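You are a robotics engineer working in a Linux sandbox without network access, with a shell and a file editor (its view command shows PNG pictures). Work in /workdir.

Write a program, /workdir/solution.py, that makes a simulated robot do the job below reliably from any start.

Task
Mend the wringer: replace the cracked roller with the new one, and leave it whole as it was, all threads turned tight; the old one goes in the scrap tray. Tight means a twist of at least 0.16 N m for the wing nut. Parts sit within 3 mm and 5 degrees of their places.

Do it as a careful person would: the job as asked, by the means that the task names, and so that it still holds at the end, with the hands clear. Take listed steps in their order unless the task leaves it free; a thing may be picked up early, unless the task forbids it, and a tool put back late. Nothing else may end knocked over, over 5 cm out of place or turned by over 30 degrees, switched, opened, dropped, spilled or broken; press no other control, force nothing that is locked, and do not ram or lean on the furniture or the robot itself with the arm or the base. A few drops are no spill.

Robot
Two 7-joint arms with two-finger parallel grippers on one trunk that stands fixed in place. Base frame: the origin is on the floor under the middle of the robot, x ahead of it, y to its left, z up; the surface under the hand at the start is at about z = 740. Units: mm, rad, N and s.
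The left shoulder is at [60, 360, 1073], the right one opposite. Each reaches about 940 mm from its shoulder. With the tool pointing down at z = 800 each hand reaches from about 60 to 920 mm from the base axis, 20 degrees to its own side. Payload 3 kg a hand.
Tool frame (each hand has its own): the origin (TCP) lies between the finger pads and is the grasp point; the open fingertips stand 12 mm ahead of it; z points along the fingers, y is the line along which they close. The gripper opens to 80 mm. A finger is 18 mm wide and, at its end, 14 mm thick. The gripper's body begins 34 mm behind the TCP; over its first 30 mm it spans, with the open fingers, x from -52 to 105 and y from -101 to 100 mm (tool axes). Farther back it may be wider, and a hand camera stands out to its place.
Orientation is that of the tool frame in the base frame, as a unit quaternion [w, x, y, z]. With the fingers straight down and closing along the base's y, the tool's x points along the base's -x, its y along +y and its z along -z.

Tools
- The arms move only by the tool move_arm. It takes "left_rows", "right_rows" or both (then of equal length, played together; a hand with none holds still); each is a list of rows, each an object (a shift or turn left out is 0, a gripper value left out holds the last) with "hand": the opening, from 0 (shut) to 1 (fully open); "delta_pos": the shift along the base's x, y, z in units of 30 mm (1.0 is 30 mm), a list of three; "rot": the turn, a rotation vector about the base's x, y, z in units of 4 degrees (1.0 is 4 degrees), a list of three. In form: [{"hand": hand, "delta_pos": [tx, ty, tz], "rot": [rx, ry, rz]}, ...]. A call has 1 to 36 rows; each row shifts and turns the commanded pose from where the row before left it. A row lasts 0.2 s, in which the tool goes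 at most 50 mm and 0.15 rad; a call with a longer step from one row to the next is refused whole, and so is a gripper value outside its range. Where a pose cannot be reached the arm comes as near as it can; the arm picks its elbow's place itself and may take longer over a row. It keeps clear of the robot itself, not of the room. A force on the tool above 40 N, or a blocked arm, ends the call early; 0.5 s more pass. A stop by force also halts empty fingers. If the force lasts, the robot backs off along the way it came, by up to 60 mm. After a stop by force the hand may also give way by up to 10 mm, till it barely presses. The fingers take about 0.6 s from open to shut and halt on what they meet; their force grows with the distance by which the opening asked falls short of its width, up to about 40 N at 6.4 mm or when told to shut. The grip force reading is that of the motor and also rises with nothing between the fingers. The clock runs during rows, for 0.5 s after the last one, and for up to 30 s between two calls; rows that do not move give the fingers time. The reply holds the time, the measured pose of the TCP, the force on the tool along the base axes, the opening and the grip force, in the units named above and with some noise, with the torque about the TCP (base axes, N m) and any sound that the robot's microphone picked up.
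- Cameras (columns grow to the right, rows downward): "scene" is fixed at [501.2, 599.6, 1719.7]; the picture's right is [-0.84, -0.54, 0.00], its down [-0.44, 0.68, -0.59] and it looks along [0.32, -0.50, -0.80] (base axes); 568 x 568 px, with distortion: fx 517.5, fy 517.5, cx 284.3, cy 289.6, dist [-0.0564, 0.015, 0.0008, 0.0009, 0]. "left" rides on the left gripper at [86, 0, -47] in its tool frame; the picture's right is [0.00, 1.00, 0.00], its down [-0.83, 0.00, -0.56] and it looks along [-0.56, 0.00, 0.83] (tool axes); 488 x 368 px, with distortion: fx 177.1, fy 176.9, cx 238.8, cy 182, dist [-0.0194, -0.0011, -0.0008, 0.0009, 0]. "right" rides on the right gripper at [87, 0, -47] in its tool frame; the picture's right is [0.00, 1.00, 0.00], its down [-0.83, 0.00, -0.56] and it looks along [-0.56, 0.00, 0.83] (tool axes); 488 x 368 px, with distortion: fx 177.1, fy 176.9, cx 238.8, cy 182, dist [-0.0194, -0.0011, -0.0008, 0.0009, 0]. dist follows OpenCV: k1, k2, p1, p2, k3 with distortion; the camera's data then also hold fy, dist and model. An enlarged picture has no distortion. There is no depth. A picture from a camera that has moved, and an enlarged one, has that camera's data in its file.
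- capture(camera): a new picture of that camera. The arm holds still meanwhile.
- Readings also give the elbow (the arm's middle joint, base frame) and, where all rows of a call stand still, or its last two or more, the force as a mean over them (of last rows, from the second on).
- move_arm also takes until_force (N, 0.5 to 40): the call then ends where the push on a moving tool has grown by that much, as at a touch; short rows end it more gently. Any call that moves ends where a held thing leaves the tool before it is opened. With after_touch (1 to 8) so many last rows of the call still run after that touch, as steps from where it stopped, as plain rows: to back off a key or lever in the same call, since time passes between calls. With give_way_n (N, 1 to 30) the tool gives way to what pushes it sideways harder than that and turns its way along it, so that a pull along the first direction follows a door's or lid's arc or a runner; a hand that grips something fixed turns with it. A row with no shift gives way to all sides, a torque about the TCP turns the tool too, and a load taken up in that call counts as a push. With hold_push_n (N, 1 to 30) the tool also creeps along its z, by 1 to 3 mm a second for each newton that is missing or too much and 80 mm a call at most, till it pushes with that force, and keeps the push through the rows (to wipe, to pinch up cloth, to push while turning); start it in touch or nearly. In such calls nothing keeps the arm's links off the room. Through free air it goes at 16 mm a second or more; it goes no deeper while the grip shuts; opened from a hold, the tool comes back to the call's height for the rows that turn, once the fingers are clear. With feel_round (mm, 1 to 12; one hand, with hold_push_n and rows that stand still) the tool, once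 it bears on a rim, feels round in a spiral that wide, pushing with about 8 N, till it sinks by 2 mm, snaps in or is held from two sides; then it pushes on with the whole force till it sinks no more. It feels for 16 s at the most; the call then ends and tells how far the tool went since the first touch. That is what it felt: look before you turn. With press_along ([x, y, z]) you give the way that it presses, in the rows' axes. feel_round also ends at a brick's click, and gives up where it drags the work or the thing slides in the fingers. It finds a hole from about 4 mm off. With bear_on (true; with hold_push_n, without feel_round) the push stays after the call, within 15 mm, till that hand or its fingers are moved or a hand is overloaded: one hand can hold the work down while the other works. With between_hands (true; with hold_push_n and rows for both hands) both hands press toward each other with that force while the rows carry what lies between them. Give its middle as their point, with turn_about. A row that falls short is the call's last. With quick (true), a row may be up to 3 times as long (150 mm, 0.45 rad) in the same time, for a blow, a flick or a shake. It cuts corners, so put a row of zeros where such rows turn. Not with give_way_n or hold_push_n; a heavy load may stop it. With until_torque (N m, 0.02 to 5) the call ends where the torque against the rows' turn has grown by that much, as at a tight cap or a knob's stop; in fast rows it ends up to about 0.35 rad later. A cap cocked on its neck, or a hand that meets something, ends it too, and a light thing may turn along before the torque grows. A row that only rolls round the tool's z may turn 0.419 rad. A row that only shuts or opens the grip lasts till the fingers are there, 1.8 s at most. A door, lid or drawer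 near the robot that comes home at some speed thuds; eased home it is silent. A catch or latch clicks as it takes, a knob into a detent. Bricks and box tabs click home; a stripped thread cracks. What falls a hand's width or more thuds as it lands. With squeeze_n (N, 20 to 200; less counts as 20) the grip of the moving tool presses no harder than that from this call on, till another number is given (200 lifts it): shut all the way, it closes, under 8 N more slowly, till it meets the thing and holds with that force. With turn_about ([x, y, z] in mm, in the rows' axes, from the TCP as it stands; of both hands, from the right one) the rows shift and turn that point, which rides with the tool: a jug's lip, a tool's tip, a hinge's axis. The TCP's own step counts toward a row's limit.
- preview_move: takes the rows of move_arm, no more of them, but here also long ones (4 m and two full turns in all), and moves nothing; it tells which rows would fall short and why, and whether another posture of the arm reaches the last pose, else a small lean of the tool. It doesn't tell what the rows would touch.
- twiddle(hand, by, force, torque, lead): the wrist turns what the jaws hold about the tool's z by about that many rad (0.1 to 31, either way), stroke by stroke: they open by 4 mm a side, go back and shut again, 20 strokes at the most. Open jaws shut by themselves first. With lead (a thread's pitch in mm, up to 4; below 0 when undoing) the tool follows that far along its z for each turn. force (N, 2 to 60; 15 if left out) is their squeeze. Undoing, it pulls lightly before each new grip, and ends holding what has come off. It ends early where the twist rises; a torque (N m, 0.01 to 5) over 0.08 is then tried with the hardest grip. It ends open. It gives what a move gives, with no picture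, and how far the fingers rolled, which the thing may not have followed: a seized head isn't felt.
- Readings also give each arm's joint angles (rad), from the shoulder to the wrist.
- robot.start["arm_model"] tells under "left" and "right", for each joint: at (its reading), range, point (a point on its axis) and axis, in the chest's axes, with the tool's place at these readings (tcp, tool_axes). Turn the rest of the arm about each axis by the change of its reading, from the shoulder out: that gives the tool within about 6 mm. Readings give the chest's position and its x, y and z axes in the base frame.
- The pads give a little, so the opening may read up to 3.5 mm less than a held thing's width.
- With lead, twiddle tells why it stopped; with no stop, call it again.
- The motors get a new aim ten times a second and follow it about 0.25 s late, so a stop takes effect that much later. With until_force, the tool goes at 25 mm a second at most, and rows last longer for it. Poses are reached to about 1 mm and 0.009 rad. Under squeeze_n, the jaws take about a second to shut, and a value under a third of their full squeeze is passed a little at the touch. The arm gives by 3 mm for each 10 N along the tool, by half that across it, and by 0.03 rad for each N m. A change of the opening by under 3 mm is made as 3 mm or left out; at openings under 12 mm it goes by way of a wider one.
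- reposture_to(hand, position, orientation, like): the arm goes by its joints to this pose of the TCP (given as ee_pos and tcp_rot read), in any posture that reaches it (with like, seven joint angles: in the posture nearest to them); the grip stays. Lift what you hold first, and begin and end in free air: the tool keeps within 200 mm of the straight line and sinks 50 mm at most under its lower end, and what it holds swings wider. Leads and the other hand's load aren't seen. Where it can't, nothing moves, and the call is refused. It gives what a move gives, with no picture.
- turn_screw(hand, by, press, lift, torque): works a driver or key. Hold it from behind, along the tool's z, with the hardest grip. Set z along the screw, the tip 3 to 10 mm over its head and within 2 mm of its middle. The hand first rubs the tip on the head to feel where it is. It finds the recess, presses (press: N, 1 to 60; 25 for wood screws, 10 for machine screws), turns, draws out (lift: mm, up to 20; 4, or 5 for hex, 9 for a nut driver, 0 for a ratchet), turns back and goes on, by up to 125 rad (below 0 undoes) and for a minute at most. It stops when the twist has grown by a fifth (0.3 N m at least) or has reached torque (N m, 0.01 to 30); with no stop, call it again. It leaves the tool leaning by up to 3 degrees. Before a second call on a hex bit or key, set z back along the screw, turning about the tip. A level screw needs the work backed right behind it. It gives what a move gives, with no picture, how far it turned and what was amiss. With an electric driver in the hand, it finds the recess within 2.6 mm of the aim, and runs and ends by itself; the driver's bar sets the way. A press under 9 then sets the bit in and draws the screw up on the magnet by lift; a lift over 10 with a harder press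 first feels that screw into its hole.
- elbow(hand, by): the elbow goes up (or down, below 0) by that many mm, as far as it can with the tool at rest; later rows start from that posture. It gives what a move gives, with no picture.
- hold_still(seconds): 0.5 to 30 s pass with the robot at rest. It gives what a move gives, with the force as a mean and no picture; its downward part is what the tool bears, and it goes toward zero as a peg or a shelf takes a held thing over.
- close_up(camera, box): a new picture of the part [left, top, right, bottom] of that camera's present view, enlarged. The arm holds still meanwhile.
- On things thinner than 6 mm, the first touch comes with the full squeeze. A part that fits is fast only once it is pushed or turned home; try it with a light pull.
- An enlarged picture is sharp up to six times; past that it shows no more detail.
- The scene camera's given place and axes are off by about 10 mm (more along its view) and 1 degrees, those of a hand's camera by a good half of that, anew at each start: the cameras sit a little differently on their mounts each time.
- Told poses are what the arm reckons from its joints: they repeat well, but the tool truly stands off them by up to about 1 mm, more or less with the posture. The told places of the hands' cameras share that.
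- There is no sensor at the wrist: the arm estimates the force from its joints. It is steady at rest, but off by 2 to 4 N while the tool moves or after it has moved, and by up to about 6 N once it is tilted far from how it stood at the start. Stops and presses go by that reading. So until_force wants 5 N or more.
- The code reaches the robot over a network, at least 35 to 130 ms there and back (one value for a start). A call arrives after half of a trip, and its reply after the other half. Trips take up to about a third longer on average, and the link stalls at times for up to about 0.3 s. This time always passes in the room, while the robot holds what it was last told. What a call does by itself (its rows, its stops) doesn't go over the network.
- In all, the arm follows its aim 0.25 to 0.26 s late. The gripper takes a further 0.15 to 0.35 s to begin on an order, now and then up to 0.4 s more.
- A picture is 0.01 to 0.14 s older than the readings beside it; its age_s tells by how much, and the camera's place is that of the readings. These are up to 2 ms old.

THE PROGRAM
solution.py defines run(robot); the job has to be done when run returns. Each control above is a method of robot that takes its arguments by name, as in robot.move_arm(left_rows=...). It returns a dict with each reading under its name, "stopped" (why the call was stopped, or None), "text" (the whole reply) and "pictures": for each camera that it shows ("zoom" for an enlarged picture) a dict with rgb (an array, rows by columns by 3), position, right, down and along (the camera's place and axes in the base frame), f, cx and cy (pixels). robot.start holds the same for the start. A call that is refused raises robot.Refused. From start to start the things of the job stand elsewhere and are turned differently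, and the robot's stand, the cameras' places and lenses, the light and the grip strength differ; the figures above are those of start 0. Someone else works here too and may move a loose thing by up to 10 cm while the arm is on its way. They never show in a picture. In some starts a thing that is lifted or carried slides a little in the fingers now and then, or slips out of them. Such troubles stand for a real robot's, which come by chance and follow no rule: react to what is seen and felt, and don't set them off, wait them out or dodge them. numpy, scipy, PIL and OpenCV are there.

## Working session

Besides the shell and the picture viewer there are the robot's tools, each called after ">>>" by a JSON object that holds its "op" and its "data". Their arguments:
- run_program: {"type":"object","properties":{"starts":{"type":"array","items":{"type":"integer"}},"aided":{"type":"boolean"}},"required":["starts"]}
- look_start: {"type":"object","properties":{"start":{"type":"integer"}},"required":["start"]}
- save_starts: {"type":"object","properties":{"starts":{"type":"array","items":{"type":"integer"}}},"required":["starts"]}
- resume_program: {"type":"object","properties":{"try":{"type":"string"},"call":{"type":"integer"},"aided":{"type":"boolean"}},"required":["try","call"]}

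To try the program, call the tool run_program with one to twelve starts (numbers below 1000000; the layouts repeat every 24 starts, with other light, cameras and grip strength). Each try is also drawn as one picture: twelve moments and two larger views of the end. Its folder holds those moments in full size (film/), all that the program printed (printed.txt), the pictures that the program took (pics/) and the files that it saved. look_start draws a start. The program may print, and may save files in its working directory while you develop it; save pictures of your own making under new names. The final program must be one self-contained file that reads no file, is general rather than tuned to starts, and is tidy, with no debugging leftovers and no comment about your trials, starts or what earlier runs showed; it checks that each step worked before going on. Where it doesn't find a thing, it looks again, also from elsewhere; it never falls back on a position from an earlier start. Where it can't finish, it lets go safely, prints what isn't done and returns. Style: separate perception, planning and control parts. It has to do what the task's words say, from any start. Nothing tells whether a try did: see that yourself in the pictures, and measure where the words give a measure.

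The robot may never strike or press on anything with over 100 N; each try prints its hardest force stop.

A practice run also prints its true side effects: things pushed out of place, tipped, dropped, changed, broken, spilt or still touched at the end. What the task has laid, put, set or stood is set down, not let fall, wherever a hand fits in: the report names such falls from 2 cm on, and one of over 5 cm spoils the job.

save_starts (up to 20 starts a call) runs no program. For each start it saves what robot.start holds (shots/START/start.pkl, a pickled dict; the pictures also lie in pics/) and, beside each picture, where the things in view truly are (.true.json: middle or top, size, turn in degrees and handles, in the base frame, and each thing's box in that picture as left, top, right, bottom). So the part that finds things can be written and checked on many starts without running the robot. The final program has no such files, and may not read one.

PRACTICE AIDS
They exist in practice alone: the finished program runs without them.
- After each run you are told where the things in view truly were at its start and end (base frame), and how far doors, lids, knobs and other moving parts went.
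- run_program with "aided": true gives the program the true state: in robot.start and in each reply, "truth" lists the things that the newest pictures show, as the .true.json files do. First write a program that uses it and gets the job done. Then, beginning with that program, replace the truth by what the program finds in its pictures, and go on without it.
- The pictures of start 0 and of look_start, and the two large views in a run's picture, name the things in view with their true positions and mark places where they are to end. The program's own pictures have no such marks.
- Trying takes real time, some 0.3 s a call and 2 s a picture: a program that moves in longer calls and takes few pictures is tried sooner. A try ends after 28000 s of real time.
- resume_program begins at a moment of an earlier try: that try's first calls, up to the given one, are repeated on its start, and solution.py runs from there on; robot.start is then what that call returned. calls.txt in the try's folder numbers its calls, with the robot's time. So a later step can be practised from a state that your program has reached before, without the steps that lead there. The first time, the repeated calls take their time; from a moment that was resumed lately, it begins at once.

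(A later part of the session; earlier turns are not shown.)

```bash
cd /workdir && cat src/4_planning.py src/5_control.py
```

```text
# ======================================================================================
# Planning
# ======================================================================================

DOWN = turn(Y, 180)
CAMERA_DIP = 56.0       # of a hand camera's view below the horizontal while the tool points down
LOOK_BACK = 70.0        # from a grasp to the pose that looks at it
STEEPEST = 52.0         # tilt of the tool
REGRASP_COST = 100.0


def finger_solids(opening):
    section = np.array([(0, 12), (0, -34), (34, -34), (30, -14), (16, 12)]) + (opening / 2, 0)
    return [prism(section, (-9, 9), turn(Z, 90 * side) @ turn(X, 90)) for side in BOTH]


@functools.cache
def hand_shape(opening):
    """The room that a hand takes up, with its camera and wrist."""
    return Shape(finger_solids(opening) + [box((-53, 106), (-102, 102), (-64, -33)),
                                           box((-65, 120), (-105, 105), (-140, -64)),
                                           box((-70, 70), (-70, 70), (-270, -140))])


@functools.cache
def hand_front(opening):
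    """What a hand hides from its own camera."""
    return Shape(finger_solids(opening) + [box((-52, 38), (-101, 101), (-64, -34))], grain=3)


def tool_yaw(tool):
    return np.degrees(np.arctan2(-tool[0, 1], tool[1, 1]))


def tool_tilt(tool):
    return 180 - slant(tool)


@dataclass(frozen=True, eq=False)
class Hold:
    """A way to grip a part."""

    cost: float
    pose: np.ndarray        # of the tool in the part's frame
    width: float
    delivers: bool          # whether the part can be built in with it

    @property
    def opening(self):
        return round(self.width + 22)


@functools.cache
def holds_of(kind):
    """The grips across an upright part, and the pinches that can turn a toppled one over."""
    small = kind is NUT
    offsets, leans = ((0,), range(-36, 37, 6)) if small else (range(-72, 73, 12), range(-18, 19, 6))
    sways, asides = ((-18, -9, 0, 9, 18), (-3.5, 0, 3.5)) if small else ((0,), (0,))
    grips = [Hold(0.3 * abs(offset) + 0.006 * offset ** 2 + 1.5 * abs(lean) + abs(sway) + 8 * rank,
                  turn(Z, flip + sway) @ shift(offset, 0, height) @ turn(Y, lean) @ DOWN, kind.width,
                  delivers=not (small and lean))
             for offset, lean, sway, flip, (rank, height)
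             in itertools.product(offsets, leans, sways, (0, 180), enumerate(kind.grip_heights))]
    pinches = [Hold(20 + 4 * back + 2 * abs(aside) + abs(sway),
                    shift(*point) @ turn(Z, sway) @ turn(X, angle) @ turn(Z, flip) @ DOWN @ shift(aside, 0, -back),
                    kind.pinch_width, delivers=False)
               for point, sway, angle, flip, aside, back
               in itertools.product(kind.pinches, sways, range(0, 360, 6), (90, -90), asides, (3, 5.5, 8, 10))]
    return grips + pinches


def rolled(kind, pose):
    """Poses that mean the same for a round part, each with the cost of tilting the hand to it."""
    if not kind.round:
        return [(0, pose)]
    along = pose[:3, 0]
    upright = make_pose(place_of(pose), np.c_[along, unit(np.cross(Z, along)), unit(Z - along[2] * along)])
    return [(abs(tilt), upright @ turn(X, tilt)) for tilt in range(-36, 37, 6)]


def levelled(kind, grip, opening):
    """The most nearly upright pose in which a gripped part can be set on the plane z = 0, with its cost."""
    options = []
    for roll in range(-180, 180, 4):
        pose = kind.shape.resting(roll)
        tool = pose @ inverse(grip)
        fingers, hand = hand_front(opening).bottom(tool), hand_shape(opening).bottom(tool)
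        if tool_tilt(tool) < STEEPEST - 2 and fingers > -6 and hand >= min(fingers, 4):
            options.append((0.1 * tool_tilt(tool) + (0 if kind.round else 3 * abs(roll)), raised(pose, max(-hand, 0))))
    return min(options, key=lambda pair: pair[0], default=(np.inf, None))


def cheapest(options, extra_cost):
    """Of (cost, option) pairs, the one that is cheapest with its extra cost; None if none will do."""
    best = (np.inf, None)
    for cost, option in sorted(options, key=lambda pair: pair[0]):
        if cost >= best[0]:
            break
        cost += extra_cost(option)
        if cost < best[0]:
            best = (cost, option)
    return best


def rising(value, ease, limit, slope):
    """A cost that is nothing up to `ease`, then grows, steeply near `limit`, and is endless past that."""
    share = (value - ease) / (limit - ease)
    return np.inf if share > 1 else slope * max(share, 0) + 500 * max(share - 0.8, 0)


class Reach:
    """Where an arm can put its tool."""

    WRIST_BACK, WRIST_OFFSET, LONGEST = 207.0, 88.0, 711.0
    MIDDLE_TWIST, TWIST_RANGE = -45.0, 162.0

    def __init__(self, shoulder):
        self.shoulder = shoulder
        self.side = np.sign(shoulder[1])
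        self.home = shift(560, self.side * 400, 1090) @ turn(Y, 10) @ DOWN

    def bearing(self, tool):
        x, y, _ = place_of(tool) - self.shoulder
        return np.degrees(np.arctan2(y, x))

    def twist(self, tool):
        """About how far the last joint is from the middle of its range."""
        return wrap(self.side * (tool_yaw(tool) - self.bearing(tool)) - self.MIDDLE_TWIST)

    def twisted(self, tool, twist):
        """The pose turned about the vertical till it has that twist."""
        spin = turn(Z, self.side * (twist - self.twist(tool)))
        return make_pose(place_of(tool), (spin @ tool)[:3, :3])

    def stretch(self, tool):
        """The distance from the shoulder to the wrist."""
        span = place_of(tool) - self.WRIST_BACK * tool[:3, 2] - self.shoulder
        along = span @ tool[:3, 2]
        return np.hypot(along, np.linalg.norm(span - along * tool[:3, 2]) - self.WRIST_OFFSET)

    def strain(self, tool):
        stretch = self.stretch(tool)
        if stretch < 380 or tool_tilt(tool) > STEEPEST:
            return np.inf
        return rising(stretch, 675, self.LONGEST, 18) + rising(abs(self.twist(tool)), 105, self.TWIST_RANGE, 18)

    def line(self, start, target, step, turn_step):
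        """Poses along a straight move, which turns the way round that the wrist allows."""
        spin = self.side * (self.twist(target) - self.twist(start)) + self.bearing(target) - self.bearing(start)
        tilt = to_twist(turn(Z, -spin) @ target @ inverse(start))[3:]
        way = place_of(target) - place_of(start)
        count = int(max(np.linalg.norm(way) / step, (abs(spin) + np.linalg.norm(tilt)) / turn_step)) + 1
        return [make_pose(place_of(start) + share * way, (turn(Z, share * spin) @ turn(tilt, share) @ start)[:3, :3])
                for share in np.linspace(0, 1, count + 1)[1:]]

    def path(self, stops, step, turn_step):
        return [pose for leg in itertools.pairwise(stops) for pose in self.line(*leg, step, turn_step)]


class Planner:
    """Chooses grasps, places, viewpoints and routes for one arm."""

    def __init__(self, reach, world):
        self.reach, self.world = reach, world

    def serves(self, part):
        """Whether this arm is the nearer one to the place where a part is to go."""
        return self.reach.side * self.world.destinations(part)[0][1, 3] > 0

    def visit_cost(self, tool, opening, lift, obstacles):
        """The cost of bringing the open hand to a pose along its axis, and of lifting it from there."""
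        poses = [tool, backed(tool, 25), backed(tool, LOOK_BACK), raised(tool, lift / 2), raised(tool, lift)]
        shape = hand_shape(opening)
        if shape.bottom(tool) < self.world.table_height - 0.5:
            return np.inf
        cost = max(self.reach.strain(pose) for pose in poses)
        for pose in poses:
            if cost < np.inf:
                hand = Thing(shape, pose)
                room = min(hand.gap_to(thing) for thing in obstacles)
                cost += rising(-room, -8, 0.5, 10) * (1 if pose is tool else 0.2)
        return cost

    def arrival(self, part, grip):
        """The best pose in which a gripped part can be brought to where it is to go, with its cost."""
        kind, world = part.kind, self.world
        if kind is NUT and not self.serves(part):
            return np.inf, None
        options = [(cost + 5 * rank + (30 if flip and kind in (BAR, YOKE) else 0), pose @ turn(Z, flip))
                   for rank, goal in enumerate(world.destinations(part))
                   for cost, pose in rolled(kind, goal) for flip in (0, 180)]
        obstacles = world.things(part, world.tray, *([world.bar] if kind is NUT else []))
        return cheapest(options, lambda pose: self.visit_cost(pose @ inverse(grip), kind.width + 10,
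                                                              kind.entry + 20, obstacles))

    def grasp(self, part, to_deliver, avoid=()):
        """The cost of the best grasp, its hold, and the part's pose as the hold means it.

        With `to_deliver`, a hold that takes the part straight to where it is to go is preferred.
        """
        kind = part.kind
        options = [(hold.cost + cost, (hold, pose)) for cost, pose in rolled(kind, part.pose)
                   for hold in holds_of(kind) if tool_tilt(pose @ hold.pose) < STEEPEST]
        obstacles = self.world.things(part)

        @functools.cache
        def onward_cost(hold):
            grip = inverse(hold.pose)
            if Thing(hand_front(round(hold.width + 6)), hold.pose).gap_to(Thing(kind.shape, np.eye(4))) < 1:
                return np.inf
            if Thing(hand_shape(hold.opening), hold.pose).gap_to(Thing(kind.shape, np.eye(4))) < 2:
                return np.inf
            cost = levelled(kind, grip, hold.opening)[0]
            if not to_deliver:
                return cost
            return min(cost + REGRASP_COST, self.arrival(part, grip)[0] if hold.delivers else np.inf)

        def extra_cost(option):
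            hold, pose = option
            tool = pose @ hold.pose
            cost = self.visit_cost(tool, hold.opening, kind.entry + 20, obstacles)
            cost += 20 * sum(separation(tool, other) < 20 for other in avoid)
            return cost + onward_cost(hold) if cost < np.inf else cost

        cost, option = cheapest(options, extra_cost)
        return cost, *(option or (None, None))

    def parking(self, part, grip, opening, successor, avoid=()):
        """A pose on the bare table, away from its edges and from other things, from which `successor` can go on."""
        world, kind = self.world, part.kind
        attitude, goal = levelled(kind, grip, opening)[1], world.destinations(part)[0]
        if attitude is None:
            return None
        taken = [(thing, 25 if thing in (world.new_roller, world.tray) else 0) for thing in world.things(part)]
        taken += [(Thing(CRANK_ROOM, world.frame.pose), 0), *((Thing(part.shape, pose), 0) for pose in avoid)]
        to_edge, to_things = world.table.room(taken)
        spots = np.array([(x, y, world.table_height) for x in range(400, 900, 12)
                          for y in np.arange(world.table.sides[0] + 130, world.table.sides[1] - 130, 12)])
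        half = kind.shape.starts[:, 0].max()
        options = []
        for angle in heading(goal) + np.arange(0, 360, 15):
            spine = transform(turn(Z, angle), np.outer(np.linspace(-half, half, 11), X))
            columns, rows = world.table.cells(spots[:, None] + spine).T
            edge, room = (distances[rows, columns].min(0) - kind.width / 2 for distances in (to_edge, to_things))
            costs = (1.5 * np.maximum(85 - edge, 0) + np.maximum(50 - room, 0)
                     + 0.1 * np.linalg.norm(spots - place_of(goal), axis=1) + 0.04 * abs(wrap(angle - heading(goal))))
            fit = (edge > (50 if kind.round else 25)) & (room > 14)
            options += [(cost, (place, angle)) for cost, place in zip(costs[fit], spots[fit])]
        obstacles = [*world.things(part), Thing(ROLLER_SHAPE, world.destinations(world.old_roller)[0])]

        def extra_cost(option):
            place = shift(*option[0]) @ turn(Z, option[1])
            tool = place @ attitude @ inverse(grip)
            cost = 2 * self.reach.strain(raised(tool, LOOK_BACK))
            if cost < np.inf:
                room = min(Thing(hand_shape(opening), tool).gap_to(thing) for thing in obstacles)
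                cost += rising(-room, -26, -8, 20)
            if cost < np.inf:
                upright = place @ kind.shape.resting(0) @ shift(z=kind.grip_heights[0])
                cost += min(REGRASP_COST, *(successor.visit_cost(upright @ turn(Z, flip) @ DOWN, opening, 50, obstacles)
                                            for flip in (0, 180)))
            return cost

        option = cheapest(options, extra_cost)[1]
        return None if option is None else shift(*option[0]) @ turn(Z, option[1]) @ attitude

    def viewpoint(self, camera, target, wish, movers, obstacles, avoid=()):
        """The tool pose whose camera looks at a point most nearly as wished: (azimuth, dip, distance).

        A hand with a load looks past it, to one side.
        """
        options, asides = [], (0,) if len(movers) == 1 else (160, -160)
        for *change, aside in itertools.product((0, 15, -15, 30, -30, 60, -60), (0, 10, -10, -20),
                                                (0, 40, 90, 160, 260), asides):
            azimuth, dip, distance = np.add(wish, change)
            rotation = turn(Z, azimuth) @ turn(Y, dip - CAMERA_DIP) @ DOWN @ make_pose((0, 0, 0), camera[:3, :3])
            options.append((np.abs(change) @ (1, 1.5, 0.3),
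                            shift(*target) @ rotation @ shift(aside, 0, -distance) @ inverse(camera)))
        sides = self.world.table.sides if self.world.table else (-np.inf, np.inf)

        def extra_cost(tool):
            if tool_tilt(tool) > 42 or not sides[0] + 120 < tool[1, 3] < sides[1] - 120:
                return np.inf
            cost = self.reach.strain(tool)
            if cost == np.inf or any(separation(tool, other) < 50 for other in avoid):
                return np.inf
            return cost if self.is_clear(tool, movers, obstacles, 28) else np.inf

        return cheapest(options, extra_cost)[1]

    def is_clear(self, tool, movers, obstacles, margin):
        """Whether `movers`, pairs of a shape and its pose in the tool, keep off the table and the obstacles."""
        things = [Thing(shape, tool @ held) for shape, held in movers]
        return all(thing.shape.bottom(thing.pose) > self.world.table_height + margin
                   and all(thing.gap_to(obstacle) > margin for obstacle in obstacles) for thing in things)

    def route(self, start, target, movers, obstacles):
        """The stops of the lowest clear way to a target; None if there is none."""
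        def lifted(pose, height):
            return raised(pose, max(height - pose[2, 3], 0))

        for detour, height in itertools.product(((), (self.reach.home,)), range(760, 1180, 20)):
            if height >= min(start[2, 3], target[2, 3]) - 20:
                stops = [lifted(start, height), *detour, lifted(target, height)]
                if all(self.reach.stretch(pose) < Reach.LONGEST + 4 and self.is_clear(pose, movers, obstacles, 14)
                       for pose in [stops[0], *self.reach.path(stops, 20, 10)]):
                    return [*stops, target]
        return None


# ======================================================================================
# Control
# ======================================================================================

ROW_MM, ROW_DEGREES, MOST_ROWS, FULL_OPENING = 30.0, 4.0, 36, 80.0


class Robot:
    """The robot's tools, its newest readings and its two arms."""

    def __init__(self, tools):
        self.tools, self.readings = tools, dict(tools.start)
        self.left, self.right = Arm(self, "left"), Arm(self, "right")
        self.arms = (self.left, self.right)

    def call(self, tool, **arguments):
        try:
            reply = getattr(self.tools, tool)(**arguments)
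        except self.tools.Refused as refusal:
            raise Setback(f"{tool} was refused: {refusal}") from refusal
        self.readings.update(reply)
        return reply

    def other(self, arm):
        return self.right if arm is self.left else self.left

    def scene(self):
        return View(self.call("capture", camera="scene")["pictures"]["scene"], Mount())


class Arm:
    """One arm with its fingers, its camera and the part that it carries.

    `aim` is the pose that it is commanded to, and `grip` the pose of its load in the tool.
    """

    def __init__(self, robot, name):
        self.robot, self.name = robot, name
        start = robot.readings
        shoulder = start["chest position"] + start["arm_model"][name]["point"][0] @ np.array(start["chest axes"])
        self.reach = Reach(shoulder)
        picture = start["pictures"][name]
        self.lens = View(picture, Mount())
        self.told_camera = inverse(self.pose) @ self.lens.told
        self.aim = self.pose
        self.load = self.hold = self.grip = None

    def reading(self, key):
        return np.array(self.robot.readings[f"{self.name}_{key}"], float)

    @property
    def pose(self):
        return make_pose(self.reading("ee_pos"), Rotation.from_quat(np.roll(self.reading("tcp_rot"), -1)).as_matrix())

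    @property
    def gap(self):
        return float(self.reading("finger_gap"))

    @property
    def camera(self):
        """The camera's true pose in the tool."""
        return self.told_camera @ self.lens.mount.pose

    def hand(self):
        return Thing(hand_shape(round(self.gap)), self.pose)

    def look(self, points=None):
        """A picture from this hand, enlarged round the points if there are any."""
        pixels = []
        if points is not None:
            self.lens.told = self.pose @ self.told_camera
            pixels, inside = self.lens.project(points)
            pixels = pixels[inside]
        if len(pixels):
            half = np.maximum(0.55 * np.ptp(pixels, axis=0) + 8, self.lens.size / 11)
            middle = (pixels.min(0) + pixels.max(0)) / 2
            corners = np.clip([middle - half, middle + half], 0, self.lens.size)
            picture = self.robot.call("close_up", camera=self.name, box=corners.astype(int).ravel().tolist())
        else:
            picture = self.robot.call("capture", camera=self.name)
        hands = [Thing(hand_front(round(self.gap) + 2), self.pose), self.robot.other(self).hand()]
        return View(next(iter(picture["pictures"].values())), self.lens.mount, hands)

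    def rows(self, poses):
        rows = [{"delta_pos": ((place_of(after) - place_of(before)) / ROW_MM).tolist(),
                 "rot": (to_twist(after @ inverse(before))[3:] / ROW_DEGREES).tolist()}
                for before, after in itertools.pairwise([self.aim, *poses])]
        return {f"{self.name}_rows": rows}

    def can_follow(self, stops):
        preview = self.robot.call("preview_move", **self.rows(self.reach.path([self.aim, *stops], 150, 30)))
        return "would meet" not in preview["text"]

    def play(self, poses, **until):
        """Goes through poses, one in each row; tells whether the force or torque in `until` ended that."""
        for first in range(0, len(poses), MOST_ROWS):
            part = poses[first:first + MOST_ROWS]
            stopped = self.robot.call("move_arm", **self.rows(part), **until)["stopped"]
            strayed = separation(self.pose, part[-1]) > 6
            self.aim = self.pose if stopped or strayed else blend(part[-1], self.pose, 0.25)
            for arm in self.robot.arms:
                arm.follow_load()
            if stopped and until and "asked" in stopped:
                return True
            if stopped or strayed:
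                raise Setback(stopped or f"the {self.name} hand fell short")
        return False

    def follow_load(self):
        part = self.load
        if part:
            part.pose = self.pose @ self.grip
            if self.gap < 2:
                self.load, part.lost = None, True
                raise Setback(f"the {part.name} slipped out of the fingers")

    def move(self, *stops, step=40.0):
        self.play([*self.reach.path([self.aim, *stops], step, min(step, 8)), stops[-1]])

    def feel(self, target, force=7.0):
        """Moves slowly; tells whether a touch ended the move."""
        return self.play(self.reach.line(self.aim, target, 4, 4), until_force=force)

    def rise(self, height):
        self.move(raised(self.aim, height), step=20)

    def roll(self, angle, pitch=0.0, step=23.0, **until):
        """Turns the tool about its own axis, counter-clockwise from above, along a thread."""
        angles = np.linspace(0, angle, int(np.ceil(abs(angle) / step)) + 1)[1:]
        return self.play([backed(self.aim, pitch * each / 360) @ turn(Z, -each) for each in angles], **until)

    def set_fingers(self, opening):
        self.robot.call("move_arm", **{f"{self.name}_rows": [{"hand": opening / FULL_OPENING}]})

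    def open(self, opening):
        self.load = None
        if abs(self.gap - opening) > 3:
            self.set_fingers(opening)

    def close(self, width):
        """Shuts the fingers; tells whether they met something of that width."""
        self.set_fingers(0)
        return -4.5 < self.gap - width < 3

    def is_anchored(self):
        """Tugs gently at what the fingers hold; tells whether that kept the hand down."""
        aim, height = self.aim, self.pose[2, 3]
        self.play(2 * [raised(aim, 4)])
        if self.pose[2, 3] > height + 2.5:
            return False
        self.play([aim])
        return True

    def twist_felt(self):
        """The torque about the vertical, at rest."""
        self.robot.call("hold_still", seconds=0.5)
        return self.reading("ft_torque")[2]
```

```bash
cd /workdir && head -300 src/6_job.py
```

```text
# ======================================================================================
# The job
# ======================================================================================

ATTEMPTS = 6
TIGHT_TORQUE = 0.5
NUT_OPENING = 54

# How far a pose may be off: in mm along a part, across it and upward, and in degrees about these
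SPOTTED = (7, 7, 2), (1, 2, 5)
SIGHTED = (4, 4, 4), (4, 3, 3)
KNOWN = (3, 3, 0.5), (0.4, 0.4, 2)
KNOWN_BUT_LEVEL = (3, 3, 2), (1, 1.5, 2)


class Job:
    def __init__(self, tools):
        self.robot, self.world = Robot(tools), World()
        self.planners = {arm: Planner(arm.reach, self.world) for arm in self.robot.arms}
        self.studs = {}
        self.misses = []

    def steps(self):
        world = self.world
        return [("find the wringer", self.survey, None),
                *((f"take off the {part.name}", self.take_off, part) for part in world.built_in[:4]),
                ("put the cracked roller in the scrap tray", self.scrap, world.old_roller),
                *((f"fit the {part.name}", self.fit, part) for part in (world.new_roller, world.yoke, world.bar)),
                *((f"screw on the {nut.name}", self.screw_on, nut) for nut in world.nuts),
                *((f"tighten the {nut.name}", self.tighten, nut) for nut in (*world.nuts, world.nuts[0])),
                ("check the work", self.check, None)]

    def run(self):
        steps = self.steps()
        for index, (name, step, part) in enumerate(steps):
            try:
                self.persist(name, step, part)
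            except Failure as failure:
                self.let_go()
                print(f"Stopped: {failure}. Not done: {'; '.join(name for name, *_ in steps[index:])}.")
                return
        print("The wringer is mended.")

    def persist(self, name, step, part):
        self.misses = []
        for _ in range(ATTEMPTS):
            try:
                return step(part) if part else step()
            except Setback as setback:
                print(f"Setback ({name}): {setback}.")
                self.back_off()
        raise Failure(f"could not {name}")

    def back_off(self):
        for arm in self.robot.arms:
            try:
                if not arm.load and arm.gap < 50:
                    arm.open(NUT_OPENING)
                if arm.pose[2, 3] < self.world.table_height + 230:
                    arm.move(raised(arm.aim, 30) if arm.load else backed(arm.aim, 45), step=15)
            except Setback as setback:
                print(f"Setback (backing off): {setback}.")

    def let_go(self):
        for arm in sorted(self.robot.arms, key=lambda arm: arm.load is not None):
            try:
                if arm.load:
                    self.park(arm)
                self.send_home(arm)
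            except (Setback, Failure) as trouble:
                print(f"The {arm.name} hand could not withdraw: {trouble}.")

    # Moving about

    def surroundings(self, arm):
        """What moves with a hand, and what it has to keep clear of."""
        movers = [(arm.hand().shape, np.eye(4))] + ([(arm.load.shape, arm.grip)] if arm.load else [])
        return movers, [*self.world.things(arm.load), self.robot.other(arm).hand()]

    def way_to(self, arm, target):
        return self.planners[arm].route(arm.aim, target, *self.surroundings(arm))

    def travel(self, arm, target):
        stops = self.way_to(arm, target)
        if stops is None:
            raise Setback(f"no clear way for the {arm.name} hand")
        arm.move(*stops, step=25 if arm.load else 42)

    def send_home(self, arm):
        if separation(arm.pose, arm.reach.home) > 10:
            self.travel(arm, arm.reach.home)

    def view_from(self, arm, target, wish, points=None):
        """Brings the camera to look at a point; None if it cannot get there."""
        barred = []
        for _ in range(6):
            tool = self.planners[arm].viewpoint(arm.camera, target, wish, *self.surroundings(arm), barred)
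            if tool is None:
                break
            stops = self.way_to(arm, tool)
            if stops and arm.can_follow(stops):
                arm.move(*stops, step=25 if arm.load else 42)
                return arm.look(points)
            barred.append(tool)
        return None

    # Finding things

    def survey(self):
        world, wringer = self.world, Thing(self.world.whole_wringer(), None)
        wide = self.first_look(wringer)
        world.set_wringer(wringer.pose)
        found = []
        for arm in self.robot.arms:
            self.calibrate_camera(arm, wringer)
            found.append(wringer.pose)
            self.send_home(arm)
            wide.append(arm.look())
        world.set_wringer(blend(*found, 0.5))
        world.table = TableTop(wide, world.frame)
        for part in (world.new_roller, world.tray, world.rack):
            fits = [self.fit_spotted(view, part, place_of(view.pose) + 150 * X, 380) for view in wide]
            pose, quality = max(fits, key=lambda fit: fit[1])
            if quality > GOOD_SUPPORT + 0.1:
                part.pose = pose
        for part in (world.new_roller, world.tray):
            if part.pose is None:
                self.search(part)

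    def first_look(self, wringer):
        """Looks from high up till the wringer is found; gives the pictures."""
        views = []
        for x, y, tilt in ((610, 280, 8), (560, 200, 0), (640, 380, 12)):
            for arm in self.robot.arms:
                arm.move(shift(x, arm.reach.side * y, 1130) @ turn(Y, tilt) @ DOWN)
                views.append(arm.look())
            guesses = spot_wringer(views) + spot_wringer([*views, self.robot.scene()])
            fits = [best_fit([view], wringer.shape, guesses, freedom((12, 15, 8), (0.5, 0.5, 2.5)))
                    for view in views[-2:]]
            pose, quality = max(fits, key=lambda fit: fit[1])
            if quality > GOOD_SUPPORT + 0.05:
                wringer.pose = shift(*pose[:2, 3], TABLE_HEIGHT) @ turn(Z, heading(pose))
                return views
        raise Failure("the wringer is nowhere in sight")

    def calibrate_camera(self, arm, wringer):
        side, views = arm.reach.side, []
        self.send_home(self.robot.other(arm))
        for azimuth, dip, along in ((50, 56, 115), (0, 34, -20), (-20, 62, 115), (-90, 38, 115),
                                    (-130, 66, 20), (-175, 56, 115)):
            target = transform(wringer.pose, (side * along, 0, 130))
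            near = wringer.points()[np.linalg.norm(wringer.points() - target, axis=1) < 170]
            views.append(self.view_from(arm, target, (side * azimuth, dip, 220), near))
        if calibrate([view for view in views if view], wringer, arm.lens.mount) < 0.7:
            raise Setback(f"the {arm.name} camera does not agree with itself")

    def fit_spotted(self, view, part, centre, radius):
        scenery = self.world.things(part)
        places = spot(view, part.kind, centre, radius, self.world.table_height, scenery)
        guesses = [place @ part.shape.resting(0) for place in places]
        return best_fit([view], part.shape, guesses, freedom(*SPOTTED), scenery)

    def match(self, views, part, guesses, doubt):
        """The best fit of a part from some guesses, and its support."""
        leeway = level_freedom(guesses[0], *doubt)
        if part.kind is NUT:
            leeway[5] = 10
        return best_fit(views, part.shape, guesses, leeway, self.world.things(part))

    def refit(self, views, part, guesses, doubt):
        """Takes a part's pose from views, if its outline is there; tells whether it was."""
        pose, quality = self.match(views, part, guesses, doubt)
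        if quality > GOOD_SUPPORT:
            part.pose, part.lost = pose, False
        return quality > GOOD_SUPPORT

    def confirm(self, arm, part):
        """Looks whether a part is still about where it was, and refines its pose."""
        doubt = KNOWN_BUT_LEVEL if part.kind.round else KNOWN
        part.lost = not self.refit([arm.look(part.points())], part, [part.pose], doubt)
        return not part.lost

    def search(self, part):
        """Looks for a part round its last place, and then all over the table."""
        world = self.world
        places = [place_of(world.frame.pose) + (-40, y, 0) for y in (330, -330, 0)]
        if part.pose is not None:
            places = 2 * [np.r_[part.pose[:2, 3], world.table_height]] + places
        for place, azimuth in zip(2 * places, itertools.cycle((0, -80))):
            idle = [arm for arm in self.robot.arms if not arm.load]
            arm = min(idle, key=lambda arm: np.linalg.norm(place - arm.reach.shoulder))
            if not self.robot.other(arm).load:
                self.send_home(self.robot.other(arm))
            view = self.view_from(arm, place, (arm.reach.side * azimuth, 64, 330))
            fits = self.sightings(arm, view, part, place) if view else []
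            if any(self.verify(arm, part, *fit) for fit in fits[:2]):
                return
        raise Failure(f"the {part.name} is nowhere in sight")

    def sightings(self, arm, view, part, place):
        """The poses that a part may have in a view, each with an enlarged picture, the likeliest first."""
        world, kind = self.world, part.kind
        headings = range(0, 360, 30) if kind is NUT else (0, 180)
        candidates = [[[where @ turn(Z, angle) @ kind.shape.resting(roll) for angle in headings if roll or angle < 180]
                       for roll in kind.rests]
                      for where in spot(view, kind, place, 260, world.table_height, world.things(part))]
        if part.seat is not None and separation(world.seat_of(part), part.pose) < 200:
            candidates.append([world.destinations(part), [world.seat_of(part)]])
        fits = []
        for attitudes in candidates:
            close = arm.look(Thing(part.shape, attitudes[-1][0]).points())
            pose, quality = max((self.match([close], part, guesses, SPOTTED) for guesses in attitudes),
                                key=lambda fit: fit[1])
            fits.append((quality, pose, close))
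        return [fit[1:] for fit in sorted(fits, key=lambda fit: -fit[0]) if fit[0] > GOOD_SUPPORT]

    def verify(self, arm, part, pose, first):
        """Looks at a sighting from another side too; tells whether the part is there."""
        azimuth = tool_yaw(arm.pose) + arm.reach.side * (70 if arm.reach.twist(arm.pose) < 0 else -70)
        second = self.view_from(arm, place_of(pose), (azimuth, 58, 160 + part.shape.radius),
                                Thing(part.shape, pose).points())
        return self.refit([first, second] if second else [first], part, [pose], SIGHTED)

    # Picking and placing

    def holder(self, part):
        return next((arm for arm in self.robot.arms if arm.load is part), None)

    def approach(self, part, to_deliver):
        """Brings the better hand over a part, and looks; gives the arm and its hold."""
        for _ in range(4):
            if part.lost:
                self.search(part)
            plans = {arm: self.planners[arm].grasp(part, to_deliver, self.misses) for arm in self.robot.arms}
            arm = min(plans, key=lambda arm: plans[arm][0] + 0.05 * abs(part.pose[1, 3] - arm.reach.shoulder[1]))
            _, hold, pose = plans[arm]
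            if hold is None:
                part.lost = True
                raise Setback(f"no hand can take the {part.name} as it lies")
            self.send_home(self.robot.other(arm))
            arm.open(hold.opening)
            self.travel(arm, backed(pose @ hold.pose, LOOK_BACK))
            part.pose = pose
            if self.confirm(arm, part) and separation(part.pose, pose) < 6:
                return arm, hold
        raise Setback(f"the {part.name} does not stay where it is seen")

    def close_on(self, arm, part, tool, width):
        """Brings the open hand round a part, and grips it. Fingers that go low feel for the table."""
        play = arm.hand().shape.bottom(tool) - self.world.table_height
        arm.move(backed(tool, 32), step=15)
        if arm.feel(raised(tool, -play - 3.5) if play < 2 else tool):
            if arm.pose[2, 3] > tool[2, 3] + 3:
                self.misses.append(tool)
                raise Setback(f"the fingers met something beside the {part.name}")
            arm.move(shift(*tool[:2, 3] - arm.aim[:2, 3], 0.8) @ arm.aim)
        if not arm.close(width):
            part.lost = True
            raise Setback(f"the fingers missed the {part.name}")

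    def pick(self, part, to_deliver):
        """Takes a part and lifts it clear; gives the arm that holds it."""
        arm, hold = self.approach(part, to_deliver)
        self.close_on(arm, part, part.pose @ hold.pose, hold.width)
        arm.load, arm.hold, arm.grip = part, hold, inverse(arm.pose) @ part.pose
        arm.grip[1, 3] = inverse(hold.pose)[1, 3]
        height = 25 if self.world.is_aside(part) else part.kind.entry + 18
        if arm.feel(raised(arm.aim, height), 25):
            arm.open(hold.opening)
            part.lost = True
            raise Setback(f"the {part.name} is stuck")
        self.inspect_grip(arm)
        return arm

    def inspect_grip(self, arm):
        """Measures how the load lies in the fingers; tells whether it could be made out."""
        part = arm.load
        view = arm.look(part.points())
        tool = view.told @ inverse(arm.told_camera)
        part.pose = tool @ arm.grip
        if part.kind is NUT:
            guesses = [part.pose @ turn(Z, angle) for angle in (0, 25, -25)]
            leeway = freedom((1.5, 1, 2), (2, 4, 10))
        else:
            guesses = [tool @ turn(Y, angle) @ arm.grip for angle in (0, 6, -6, 14, -14)]
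            leeway = freedom((0.1, 0.5, 2), (0.5, 3, 0.5))
        pose, quality = best_fit([view], part.shape, guesses, leeway, self.world.things(part))
        if quality < GOOD_SUPPORT:
            return False
        if part.kind is not NUT:
            pose = pose @ shift((inverse(pose) @ tool)[0, 3] - inverse(arm.grip)[0, 3])
        change = to_twist(inverse(part.pose) @ pose)
        if part.kind is NUT or abs(change[2]) > 2 or abs(change[4]) > 2:
            part.pose, arm.grip = pose, inverse(tool) @ pose
        return True

    def hover(self, arm, goal, height):
        """Carries the load to a height above a goal; tells whether it is seen to lie well in the fingers."""
```

```bash
cd /workdir && tail -n +301 src/6_job.py; cat harness.py build.py
```

```text
        self.travel(arm, raised(goal, height) @ inverse(arm.grip))
        seen = self.inspect_grip(arm)
        arm.move(raised(goal, height) @ inverse(arm.grip), step=15)
        return seen

    def lower(self, arm, goal, force=7.0):
        """Lowers the load till it bears on something; gives its height above the goal."""
        if not arm.feel(raised(goal, -10) @ inverse(arm.grip), force):
            return -np.inf
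        return arm.load.pose[2, 3] - goal[2, 3]

    @staticmethod
    def release(arm):
        arm.open(round(arm.gap + 12))
        arm.move(backed(arm.aim, 25), backed(arm.aim, LOOK_BACK), step=20)

    def park(self, arm):
        """Sets the load down on the table, upright if the hand allows it."""
        part, tried = arm.load, []
        successor = next((planner for planner in self.planners.values() if planner.serves(part)), self.planners[arm])
        while True:
            goal = self.planners[arm].parking(part, arm.grip, round(arm.gap + 12), successor, tried)
            if goal is None:
                raise Failure(f"no room on the table for the {part.name}")
            self.hover(arm, goal, 30)
            if self.lower(arm, goal) < 8 or tried:
                break
            arm.rise(30)
            tried.append(goal)
        self.release(arm)
        part.pose = shift(*part.pose[:2, 3], self.world.table_height) @ turn(Z, heading(goal)) @ part.shape.resting(0)
        if (slant(goal) > 5 and not part.kind.round) or not self.confirm(arm, part):
            part.lost = True
            self.search(part)

    def fetch(self, part):
        """Gets a part into a hand that can take it where it is to go; gives that arm and the goal."""
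        for _ in range(5):
            arm = self.holder(part) or self.pick(part, to_deliver=True)
            goal = self.planners[arm].arrival(part, arm.grip)[1] if arm.hold.delivers else None
            if goal is not None:
                return arm, goal
            self.park(arm)
        raise Failure(f"no grip on the {part.name} will do")

    def give_up_grip(self, arm, reason):
        self.park(arm)
        raise Setback(reason)

    # The steps

    def take_off(self, part):
        if part.lost:
            self.search(part)
        if self.holder(part):
            self.park(self.holder(part))
        elif part.kind is NUT and self.world.on_stud(part):
            self.park(self.unscrew(part))
        elif not self.world.is_aside(part):
            self.park(self.pick(part, to_deliver=False))

    def scrap(self, roller):
        world, tray = self.world, self.world.tray
        if roller.lost:
            self.search(roller)
        if not self.holder(roller) and world.in_tray(roller):
            return
        arm, goal = self.fetch(roller)
        view = self.view_from(arm, place_of(tray.pose), (tool_yaw(goal @ inverse(arm.grip)), 56, 250), tray.points())
        if not (view and self.refit([view], tray, [tray.pose], KNOWN)):
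            self.search(tray)
            self.send_home(self.robot.other(arm))
        arm, goal = self.fetch(roller)
        self.hover(arm, goal, 40)
        if self.lower(arm, goal) > 8:
            raise Setback("the cracked roller came down on the tray's rim")
        self.release(arm)
        for part in (roller, tray):
            if not self.confirm(arm, part):
                self.search(part)
        if not world.in_tray(roller):
            raise Setback("the cracked roller is not in the tray")

    def sight(self, watcher, part, wishes, leeway):
        """Measures from one end of the wringer how a part stands to it; tells whether both were seen."""
        frame, side, views = self.world.frame, watcher.reach.side, []
        target = transform(frame.pose, (side * 112, 0, 160))
        near = transform(frame.pose, [(side * x, y, z) for x in (30, 160) for y in (-40, 40) for z in (80, 215)])
        for azimuth, dip in wishes:
            view = self.view_from(watcher, target, (heading(frame.pose) - 90 + side * azimuth, dip, 210), near)
            if view:
                view.mount = Mount(view.mount.pose)
                views.append(view)
        if not views:
            return False
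        others = self.world.things(part, frame)
        align(views, [frame], {view.mount: freedom(1.5, 0.2) for view in views}, 2, [part, *others])
        pose, quality = best_fit(views, part.shape, [part.pose], leeway, [frame, *others])
        if min(quality, support(views, [frame], [part, *others])) < GOOD_SUPPORT:
            return False
        part.pose = pose
        return True

    def fit(self, part):
        if part.lost:
            self.search(part)
        if not self.holder(part) and self.world.is_seated(part):
            return
        arm, goal = self.fetch(part)
        watcher, wishes = self.robot.other(arm), ((-85, 40), (-25, 36))
        self.hover(arm, goal, part.kind.entry + 18)
        if not self.sight(watcher, part, wishes, freedom((3, 0.8, 1.5), (0.3, 1, 0.25))):
            self.send_home(watcher)
            self.give_up_grip(arm, f"the {part.name} cannot be made out over the wringer")
        arm.grip = inverse(arm.pose) @ part.pose
        self.insert(arm, goal)
        part.lost = not self.sight(watcher, part, wishes[::-1], freedom(2, (0.5, 1, 0.5)))
        if part.lost or not self.world.is_seated(part):
            raise Setback(f"the {part.name} does not sit in its place")

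    def insert(self, arm, goal):
        """Lowers the load into its seat; where it catches on a rim, tries again a little to the side."""
        part, entry = arm.load, arm.load.kind.entry
        for x, y in ((0, 0), (0.8, 0), (-0.8, 0), (0, 0.8), (0, -0.8), (1.5, 0), (-1.5, 0)):
            aim = shift(*self.world.frame.pose[:3, :3] @ (x, y, 0)) @ goal
            arm.move(raised(aim, entry + 4) @ inverse(arm.grip), step=15)
            height = self.lower(arm, aim)
            if 2.5 < height < entry - 20:
                height = self.lower(arm, aim, 10)
            if height < 2.5:
                return self.release(arm)
            arm.rise(entry + 6 - height)
        raise Setback(f"the {part.name} does not go in")

    # Wing nuts

    def nut_arm(self, nut):
        return next(arm for arm in self.robot.arms if self.planners[arm].serves(nut))

    def nut_height(self, nut):
        return nut.pose[2, 3] - self.world.seat_of(nut)[2, 3]

    def nut_grasp(self, nut, twist):
        """The upright tool pose with this twist on a nut's stud, its fingertips just over the bar."""
        place = shift(*nut.pose[:2, 3], self.world.seat_of(nut)[2, 3] + 3.5)
        return self.nut_arm(nut).reach.twisted(place @ DOWN, twist)

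    def take_hold(self, nut, way):
        """Measures a nut on its stud from two sides and grips it for turning one way (1 undoes).

        Gives the angle of the first stroke.
        """
        arm = self.nut_arm(nut)
        sense = way * arm.reach.side
        self.send_home(self.robot.other(arm))
        arm.open(NUT_OPENING)
        self.travel(arm, raised(self.nut_grasp(nut, 90 * sense), 55))
        views = [arm.look(nut.points())]
        arm.roll(-180 * way)
        views.append(arm.look(nut.points()))
        guesses = [nut.pose @ turn(Z, angle) for angle in range(0, 180, 30)]
        if not self.refit(views, nut, guesses, ((1, 1, 2), (0.3, 0.3, 10))):
            nut.lost = True
            raise Setback(f"the {nut.name} is not seen on its stud")
        self.studs.setdefault(nut, place_of(nut.pose))
        stroke = 50 + (way * (tool_yaw(self.nut_grasp(nut, 90 * sense)) - heading(nut.pose)) - 50) % 180
        self.close_on(arm, nut, self.nut_grasp(nut, (90 - stroke) * sense), NUT.width)
        return stroke

    def stroke(self, nut, angle, step=23.0, **until):
        """Turns the gripped nut along its thread; tells whether the torque in `until` ended that."""
        arm = self.nut_arm(nut)
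        start = arm.reach.twist(arm.pose)
        stopped = arm.roll(angle, THREAD_PITCH, step, **until)
        turned = arm.reach.side * (arm.reach.twist(arm.pose) - start)
        nut.pose = nut.pose @ turn(Z, turned) @ shift(z=THREAD_PITCH * turned / 360)
        return stopped

    def regrip(self, nut, way):
        """Opens, goes back half a turn and grips again."""
        arm = self.nut_arm(nut)
        arm.open(NUT_OPENING)
        arm.roll(-180 * way)
        arm.play([self.nut_grasp(nut, -90 * way * arm.reach.side)])
        if not arm.close(NUT.width):
            nut.lost = True
            raise Setback(f"the fingers missed the {nut.name}")

    def unscrew(self, nut):
        """Undoes a nut till it comes off; gives the arm that holds it."""
        arm, angle = self.nut_arm(nut), self.take_hold(nut, 1)
        while self.nut_height(nut) < NUT.entry + 3:
            self.stroke(nut, angle)
            grip = inverse(arm.pose) @ nut.pose
            if self.nut_height(nut) > NUT.entry - 1.5 and not arm.is_anchored():
                arm.load, arm.hold, arm.grip = nut, Hold(0, inverse(grip), NUT.width, delivers=True), grip
                arm.rise(25)
                self.inspect_grip(arm)
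                return arm
            self.regrip(nut, 1)
            angle = 180
        raise Setback(f"the {nut.name} does not come off")

    def start_thread(self, nut):
        """Sets a nut on the tip of its stud and turns it till the thread has caught."""
        arm, _ = self.fetch(nut)
        stud = shift(*self.studs[nut][:2], self.world.seat_of(nut)[2, 3])
        goal = stud @ turn(Z, heading(arm.reach.twisted(stud @ DOWN, 135 * arm.reach.side) @ arm.grip))
        if not self.hover(arm, goal, NUT.entry + 18):
            self.give_up_grip(arm, f"the {nut.name} does not lie well in the fingers")
        if abs(self.lower(arm, goal, 6) - NUT.entry) > 3:
            raise Setback(f"the {nut.name} is not on the tip of its stud")
        touch = raised(goal, nut.pose[2, 3] - goal[2, 3] - 0.6)
        arm.play([touch @ turn(Z, angle) @ shift(z=THREAD_PITCH * angle / 360) @ inverse(arm.grip)
                  for angle in np.linspace(0, -270, 35)])
        if not arm.is_anchored():
            raise Setback(f"the thread of the {nut.name} did not catch")
        nut.pose = shift(*stud[:2, 3], nut.pose[2, 3]) @ turn(Z, heading(nut.pose))
        arm.open(NUT_OPENING)
        arm.rise(40)

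    def screw_on(self, nut):
        """Runs a nut down its stud, almost to the bar."""
        if nut.lost:
            self.search(nut)
        if self.holder(nut) or not self.world.on_stud(nut):
            self.start_thread(nut)
        arm, angle = self.nut_arm(nut), self.take_hold(nut, -1)
        while not self.stroke(nut, -angle, until_torque=TIGHT_TORQUE) and self.nut_height(nut) > 2.6:
            self.regrip(nut, -1)
            angle = 180
        anchored = arm.is_anchored()
        arm.open(NUT_OPENING)
        arm.rise(40)
        if not anchored:
            nut.lost = True
            raise Setback(f"the {nut.name} is not on its thread")

    def tighten(self, nut):
        arm, angle = self.nut_arm(nut), self.take_hold(nut, -1)
        while not self.stroke(nut, -angle, 5, until_torque=TIGHT_TORQUE) and self.nut_height(nut) > -3:
            self.regrip(nut, -1)
            angle = 180
        twist = arm.twist_felt()
        arm.open(NUT_OPENING)
        twist -= arm.twist_felt()
        arm.rise(55)
        if self.nut_height(nut) > 1.8 or twist < 0.3:
            raise Setback(f"the {nut.name} is not tight yet")

    def check(self):
        for arm in self.robot.arms:
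            self.send_home(arm)


def run(robot):
    Job(robot).run()


# ---- development harness (not part of the final program) ----
import sys, pickle, time, traceback, os
from PIL import Image
np.set_printoptions(precision=1,suppress=True,linewidth=200)
RESUME=None
_S={'calls':0,'pic':0,'truth':{}}
def _f(p): return f"[{p[0,3]:.1f} {p[1,3]:.1f} {p[2,3]:.1f}|{heading(p):.1f} p{np.degrees(np.arcsin(p[2,0])):.1f} r{np.degrees(np.arcsin(p[2,1])):.1f}]"
def _overlay(v,things,scenery):
    im=np.clip(np.exp(v.colours)-30,0,255).astype(np.uint8)
    for e in visible_edges([v],things,scenery):
        s=e.spreads(.3); o,c=e.match(s)
        for p,oo,cc,ss in zip(e.pixels,o,c,s):
            cv2.circle(im,tuple(map(int,np.round(p*16))),12,(0,255,255) if cc>0 and abs(oo)<ss else (255,0,255),-1,cv2.LINE_AA,4)
    return im[::-1,::-1]
_call=Robot.call
def _logcall(self,tool,**a):
    r=_call(self,tool,**a); _S['calls']+=1
    for t in r.get('truth') or []: _S['truth'].setdefault(t['name'],{})[t['centre'][1]>_S.get('y0',0) if t['name']=='wing nut' else 0]=t
    if tool=='move_arm':
        h='left' if 'left_rows' in a else 'right'; arm=getattr(self,h); ex=''
        for ln in r['text'].split('\n'):
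            if 'sound' in ln or 'heard' in ln or 'reach' in ln: ex+=' !!'+ln[:110]
        print(f"  .{_S['calls']} t{r['time_s']:.0f} {h[0]} n{len(a[h+'_rows'])} {place_of(arm.pose)} y{tool_yaw(arm.pose):.1f} F{arm.reading('force')} Tz{arm.reading('ft_torque')[2]:.2f} g{arm.gap} j7={arm.reading('joint angles')[6]:.2f} {(r['stopped'] or '')[:150]}{ex}")
    if tool=='preview_move' and ('short' in r['text'] or _S.get('pv',0)<1): _S['pv']=1; print('  preview',[k for k in r if k!='text'],r['text'][:330].replace('\n',' '))
    if tool=='hold_still': print('  . still',r['left_ft_torque'][2],r['right_ft_torque'][2])
    return r
Robot.call=_logcall
_bf=best_fit
def best_fit(views,shape,guesses,leeway,scenery=()):
    t0=time.process_time(); p,q=_bf(views,shape,guesses,leeway,scenery); _S['pic']+=1; n=_S['pic']
    name={id(k.shape):nm for nm,k in (('roller',NEW_ROLLER),('yoke',YOKE),('bar',BAR),('nut',NUT),('tray',TRAY),('rack',RACK))}.get(id(shape),'wringer')
    who=sys._getframe(1).f_code.co_name; who=sys._getframe(3).f_code.co_name if who=='match' else who
    if p is not None:
        print(f"  fit{n} {who} {name} q={q:.2f} {_f(p)} from {_f(guesses[0])} n{len(guesses)} {time.process_time()-t0:.1f}s")
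        if who not in('calibrate','fit_spotted','first_look') or q<0.6 and name=='wringer':
            Image.fromarray(np.concatenate([_overlay(v,[Thing(shape,p)],scenery) for v in views],1)).save(f'fit{n}.jpg',quality=90)
            def light(v):
                w=object.__new__(View); w.__dict__.update(v.__dict__); w.colours=v.colours.astype(np.float16); w.hands=[(t.shape.prisms,t.pose) for t in v.hands]; w.mount=v.mount.pose; return w.__dict__
            pickle.dump(([light(v) for v in views],name,guesses,leeway,[(t.shape.prisms,t.pose) for t in scenery],p,q),open(f'fit{n}.pkl','wb'))
    return p,q
_cal=calibrate
def calibrate(views,wringer,mount):
    q=_cal(views,wringer,mount); print(f'CAL q={q:.2f}',_f(wringer.pose),np.round(to_twist(mount.pose),2).tolist()); return q
def _state(job):
    w=job.world
    return dict(calls=_S['calls'],poses=[t.pose for t in _all(w)],table=w.table and w.table.__dict__,mounts=[a.lens.mount.pose for a in job.robot.arms],
                studs=[job.studs.get(n) for n in w.nuts],start=_S['start'])
def _all(w): return [w.frame,*w.built_in,w.new_roller,w.tray,w.rack]
_persist=Job.persist
def _logpersist(self,name,step,part):
    k=_S['k']=_S.get('k',-1)+1
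    if RESUME and k<RESUME[1]: return
    if STOP and k>=STOP: return
    print(f"STEP {k} {name} call {_S['calls']} t={self.robot.readings['time_s']}")
    if k: pickle.dump(_state(self),open(f'state{k}.pkl','wb'))
    _persist(self,name,step,part)
    _S['y0']=self.world.frame.pose[1,3]
    if part is not None:
        nm='wing nut' if part.kind is NUT else part.name
        print('   done',_f(part.pose),'truth',[(t['centre'],t['yaw'],t['tilt']) for t in _S['truth'].get(nm,{}).values()])
Job.persist=_logpersist
STOP=None
def run(robot):
    out=sys.stdout; sys.stdout=open('log.txt','w',buffering=1)
    try:
        if RESUME:
            st=pickle.load(open(f'/workdir/runs/{RESUME[0]}/state{RESUME[1]}.pkl','rb')); now=dict(robot.start)
            class P:
                start=st['start']
                def __getattr__(s,k): return getattr(robot,k)
            job=Job(P()); job.robot.readings.update(now); _S['calls']=st['calls']; _S['start']=st['start']
            for t,p in zip(_all(job.world),st['poses']): t.pose=p
            job.world.table=object.__new__(TableTop); job.world.table.__dict__.update(st['table'])
            for a,m in zip(job.robot.arms,st['mounts']): a.lens.mount.pose=m
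            for a in job.robot.arms: a.aim=a.pose
            job.studs={n:s for n,s in zip(job.world.nuts,st['studs']) if s is not None}
        else:
            _S['start']=dict(robot.start); job=Job(robot)
        job.run()
    except Exception:
        traceback.print_exc(file=sys.stdout); print('CRASH')
    sys.stdout=out
    for ln in open('log.txt'):
        if ln.startswith(('Setback','Stopped','The ','CRASH')): print(ln.rstrip()[:200])
import sys,glob
s=''.join(open(f).read() for f in sorted(glob.glob('/workdir/src/[0-9]*.py')))
a=sys.argv[1:]
if a[:1]!=['final']:
    h=open('/workdir/harness.py').read()
    for x in a:
        k,v=x.split('=')
        if k=='resume':
            d,n=v.split(':'); h=h.replace('RESUME=None',f'RESUME=({d!r},{n})')
            import pickle; print('resume at call',pickle.load(open(f'/workdir/runs/{d}/state{n}.pkl','rb'))['calls'])
        if k=='stop': h=h.replace('STOP=None',f'STOP={v}')
    s+=h
open('/workdir/solution.py','w').write(s); compile(s,'solution.py','exec'); print(len(s.split('\n')),'lines')
```

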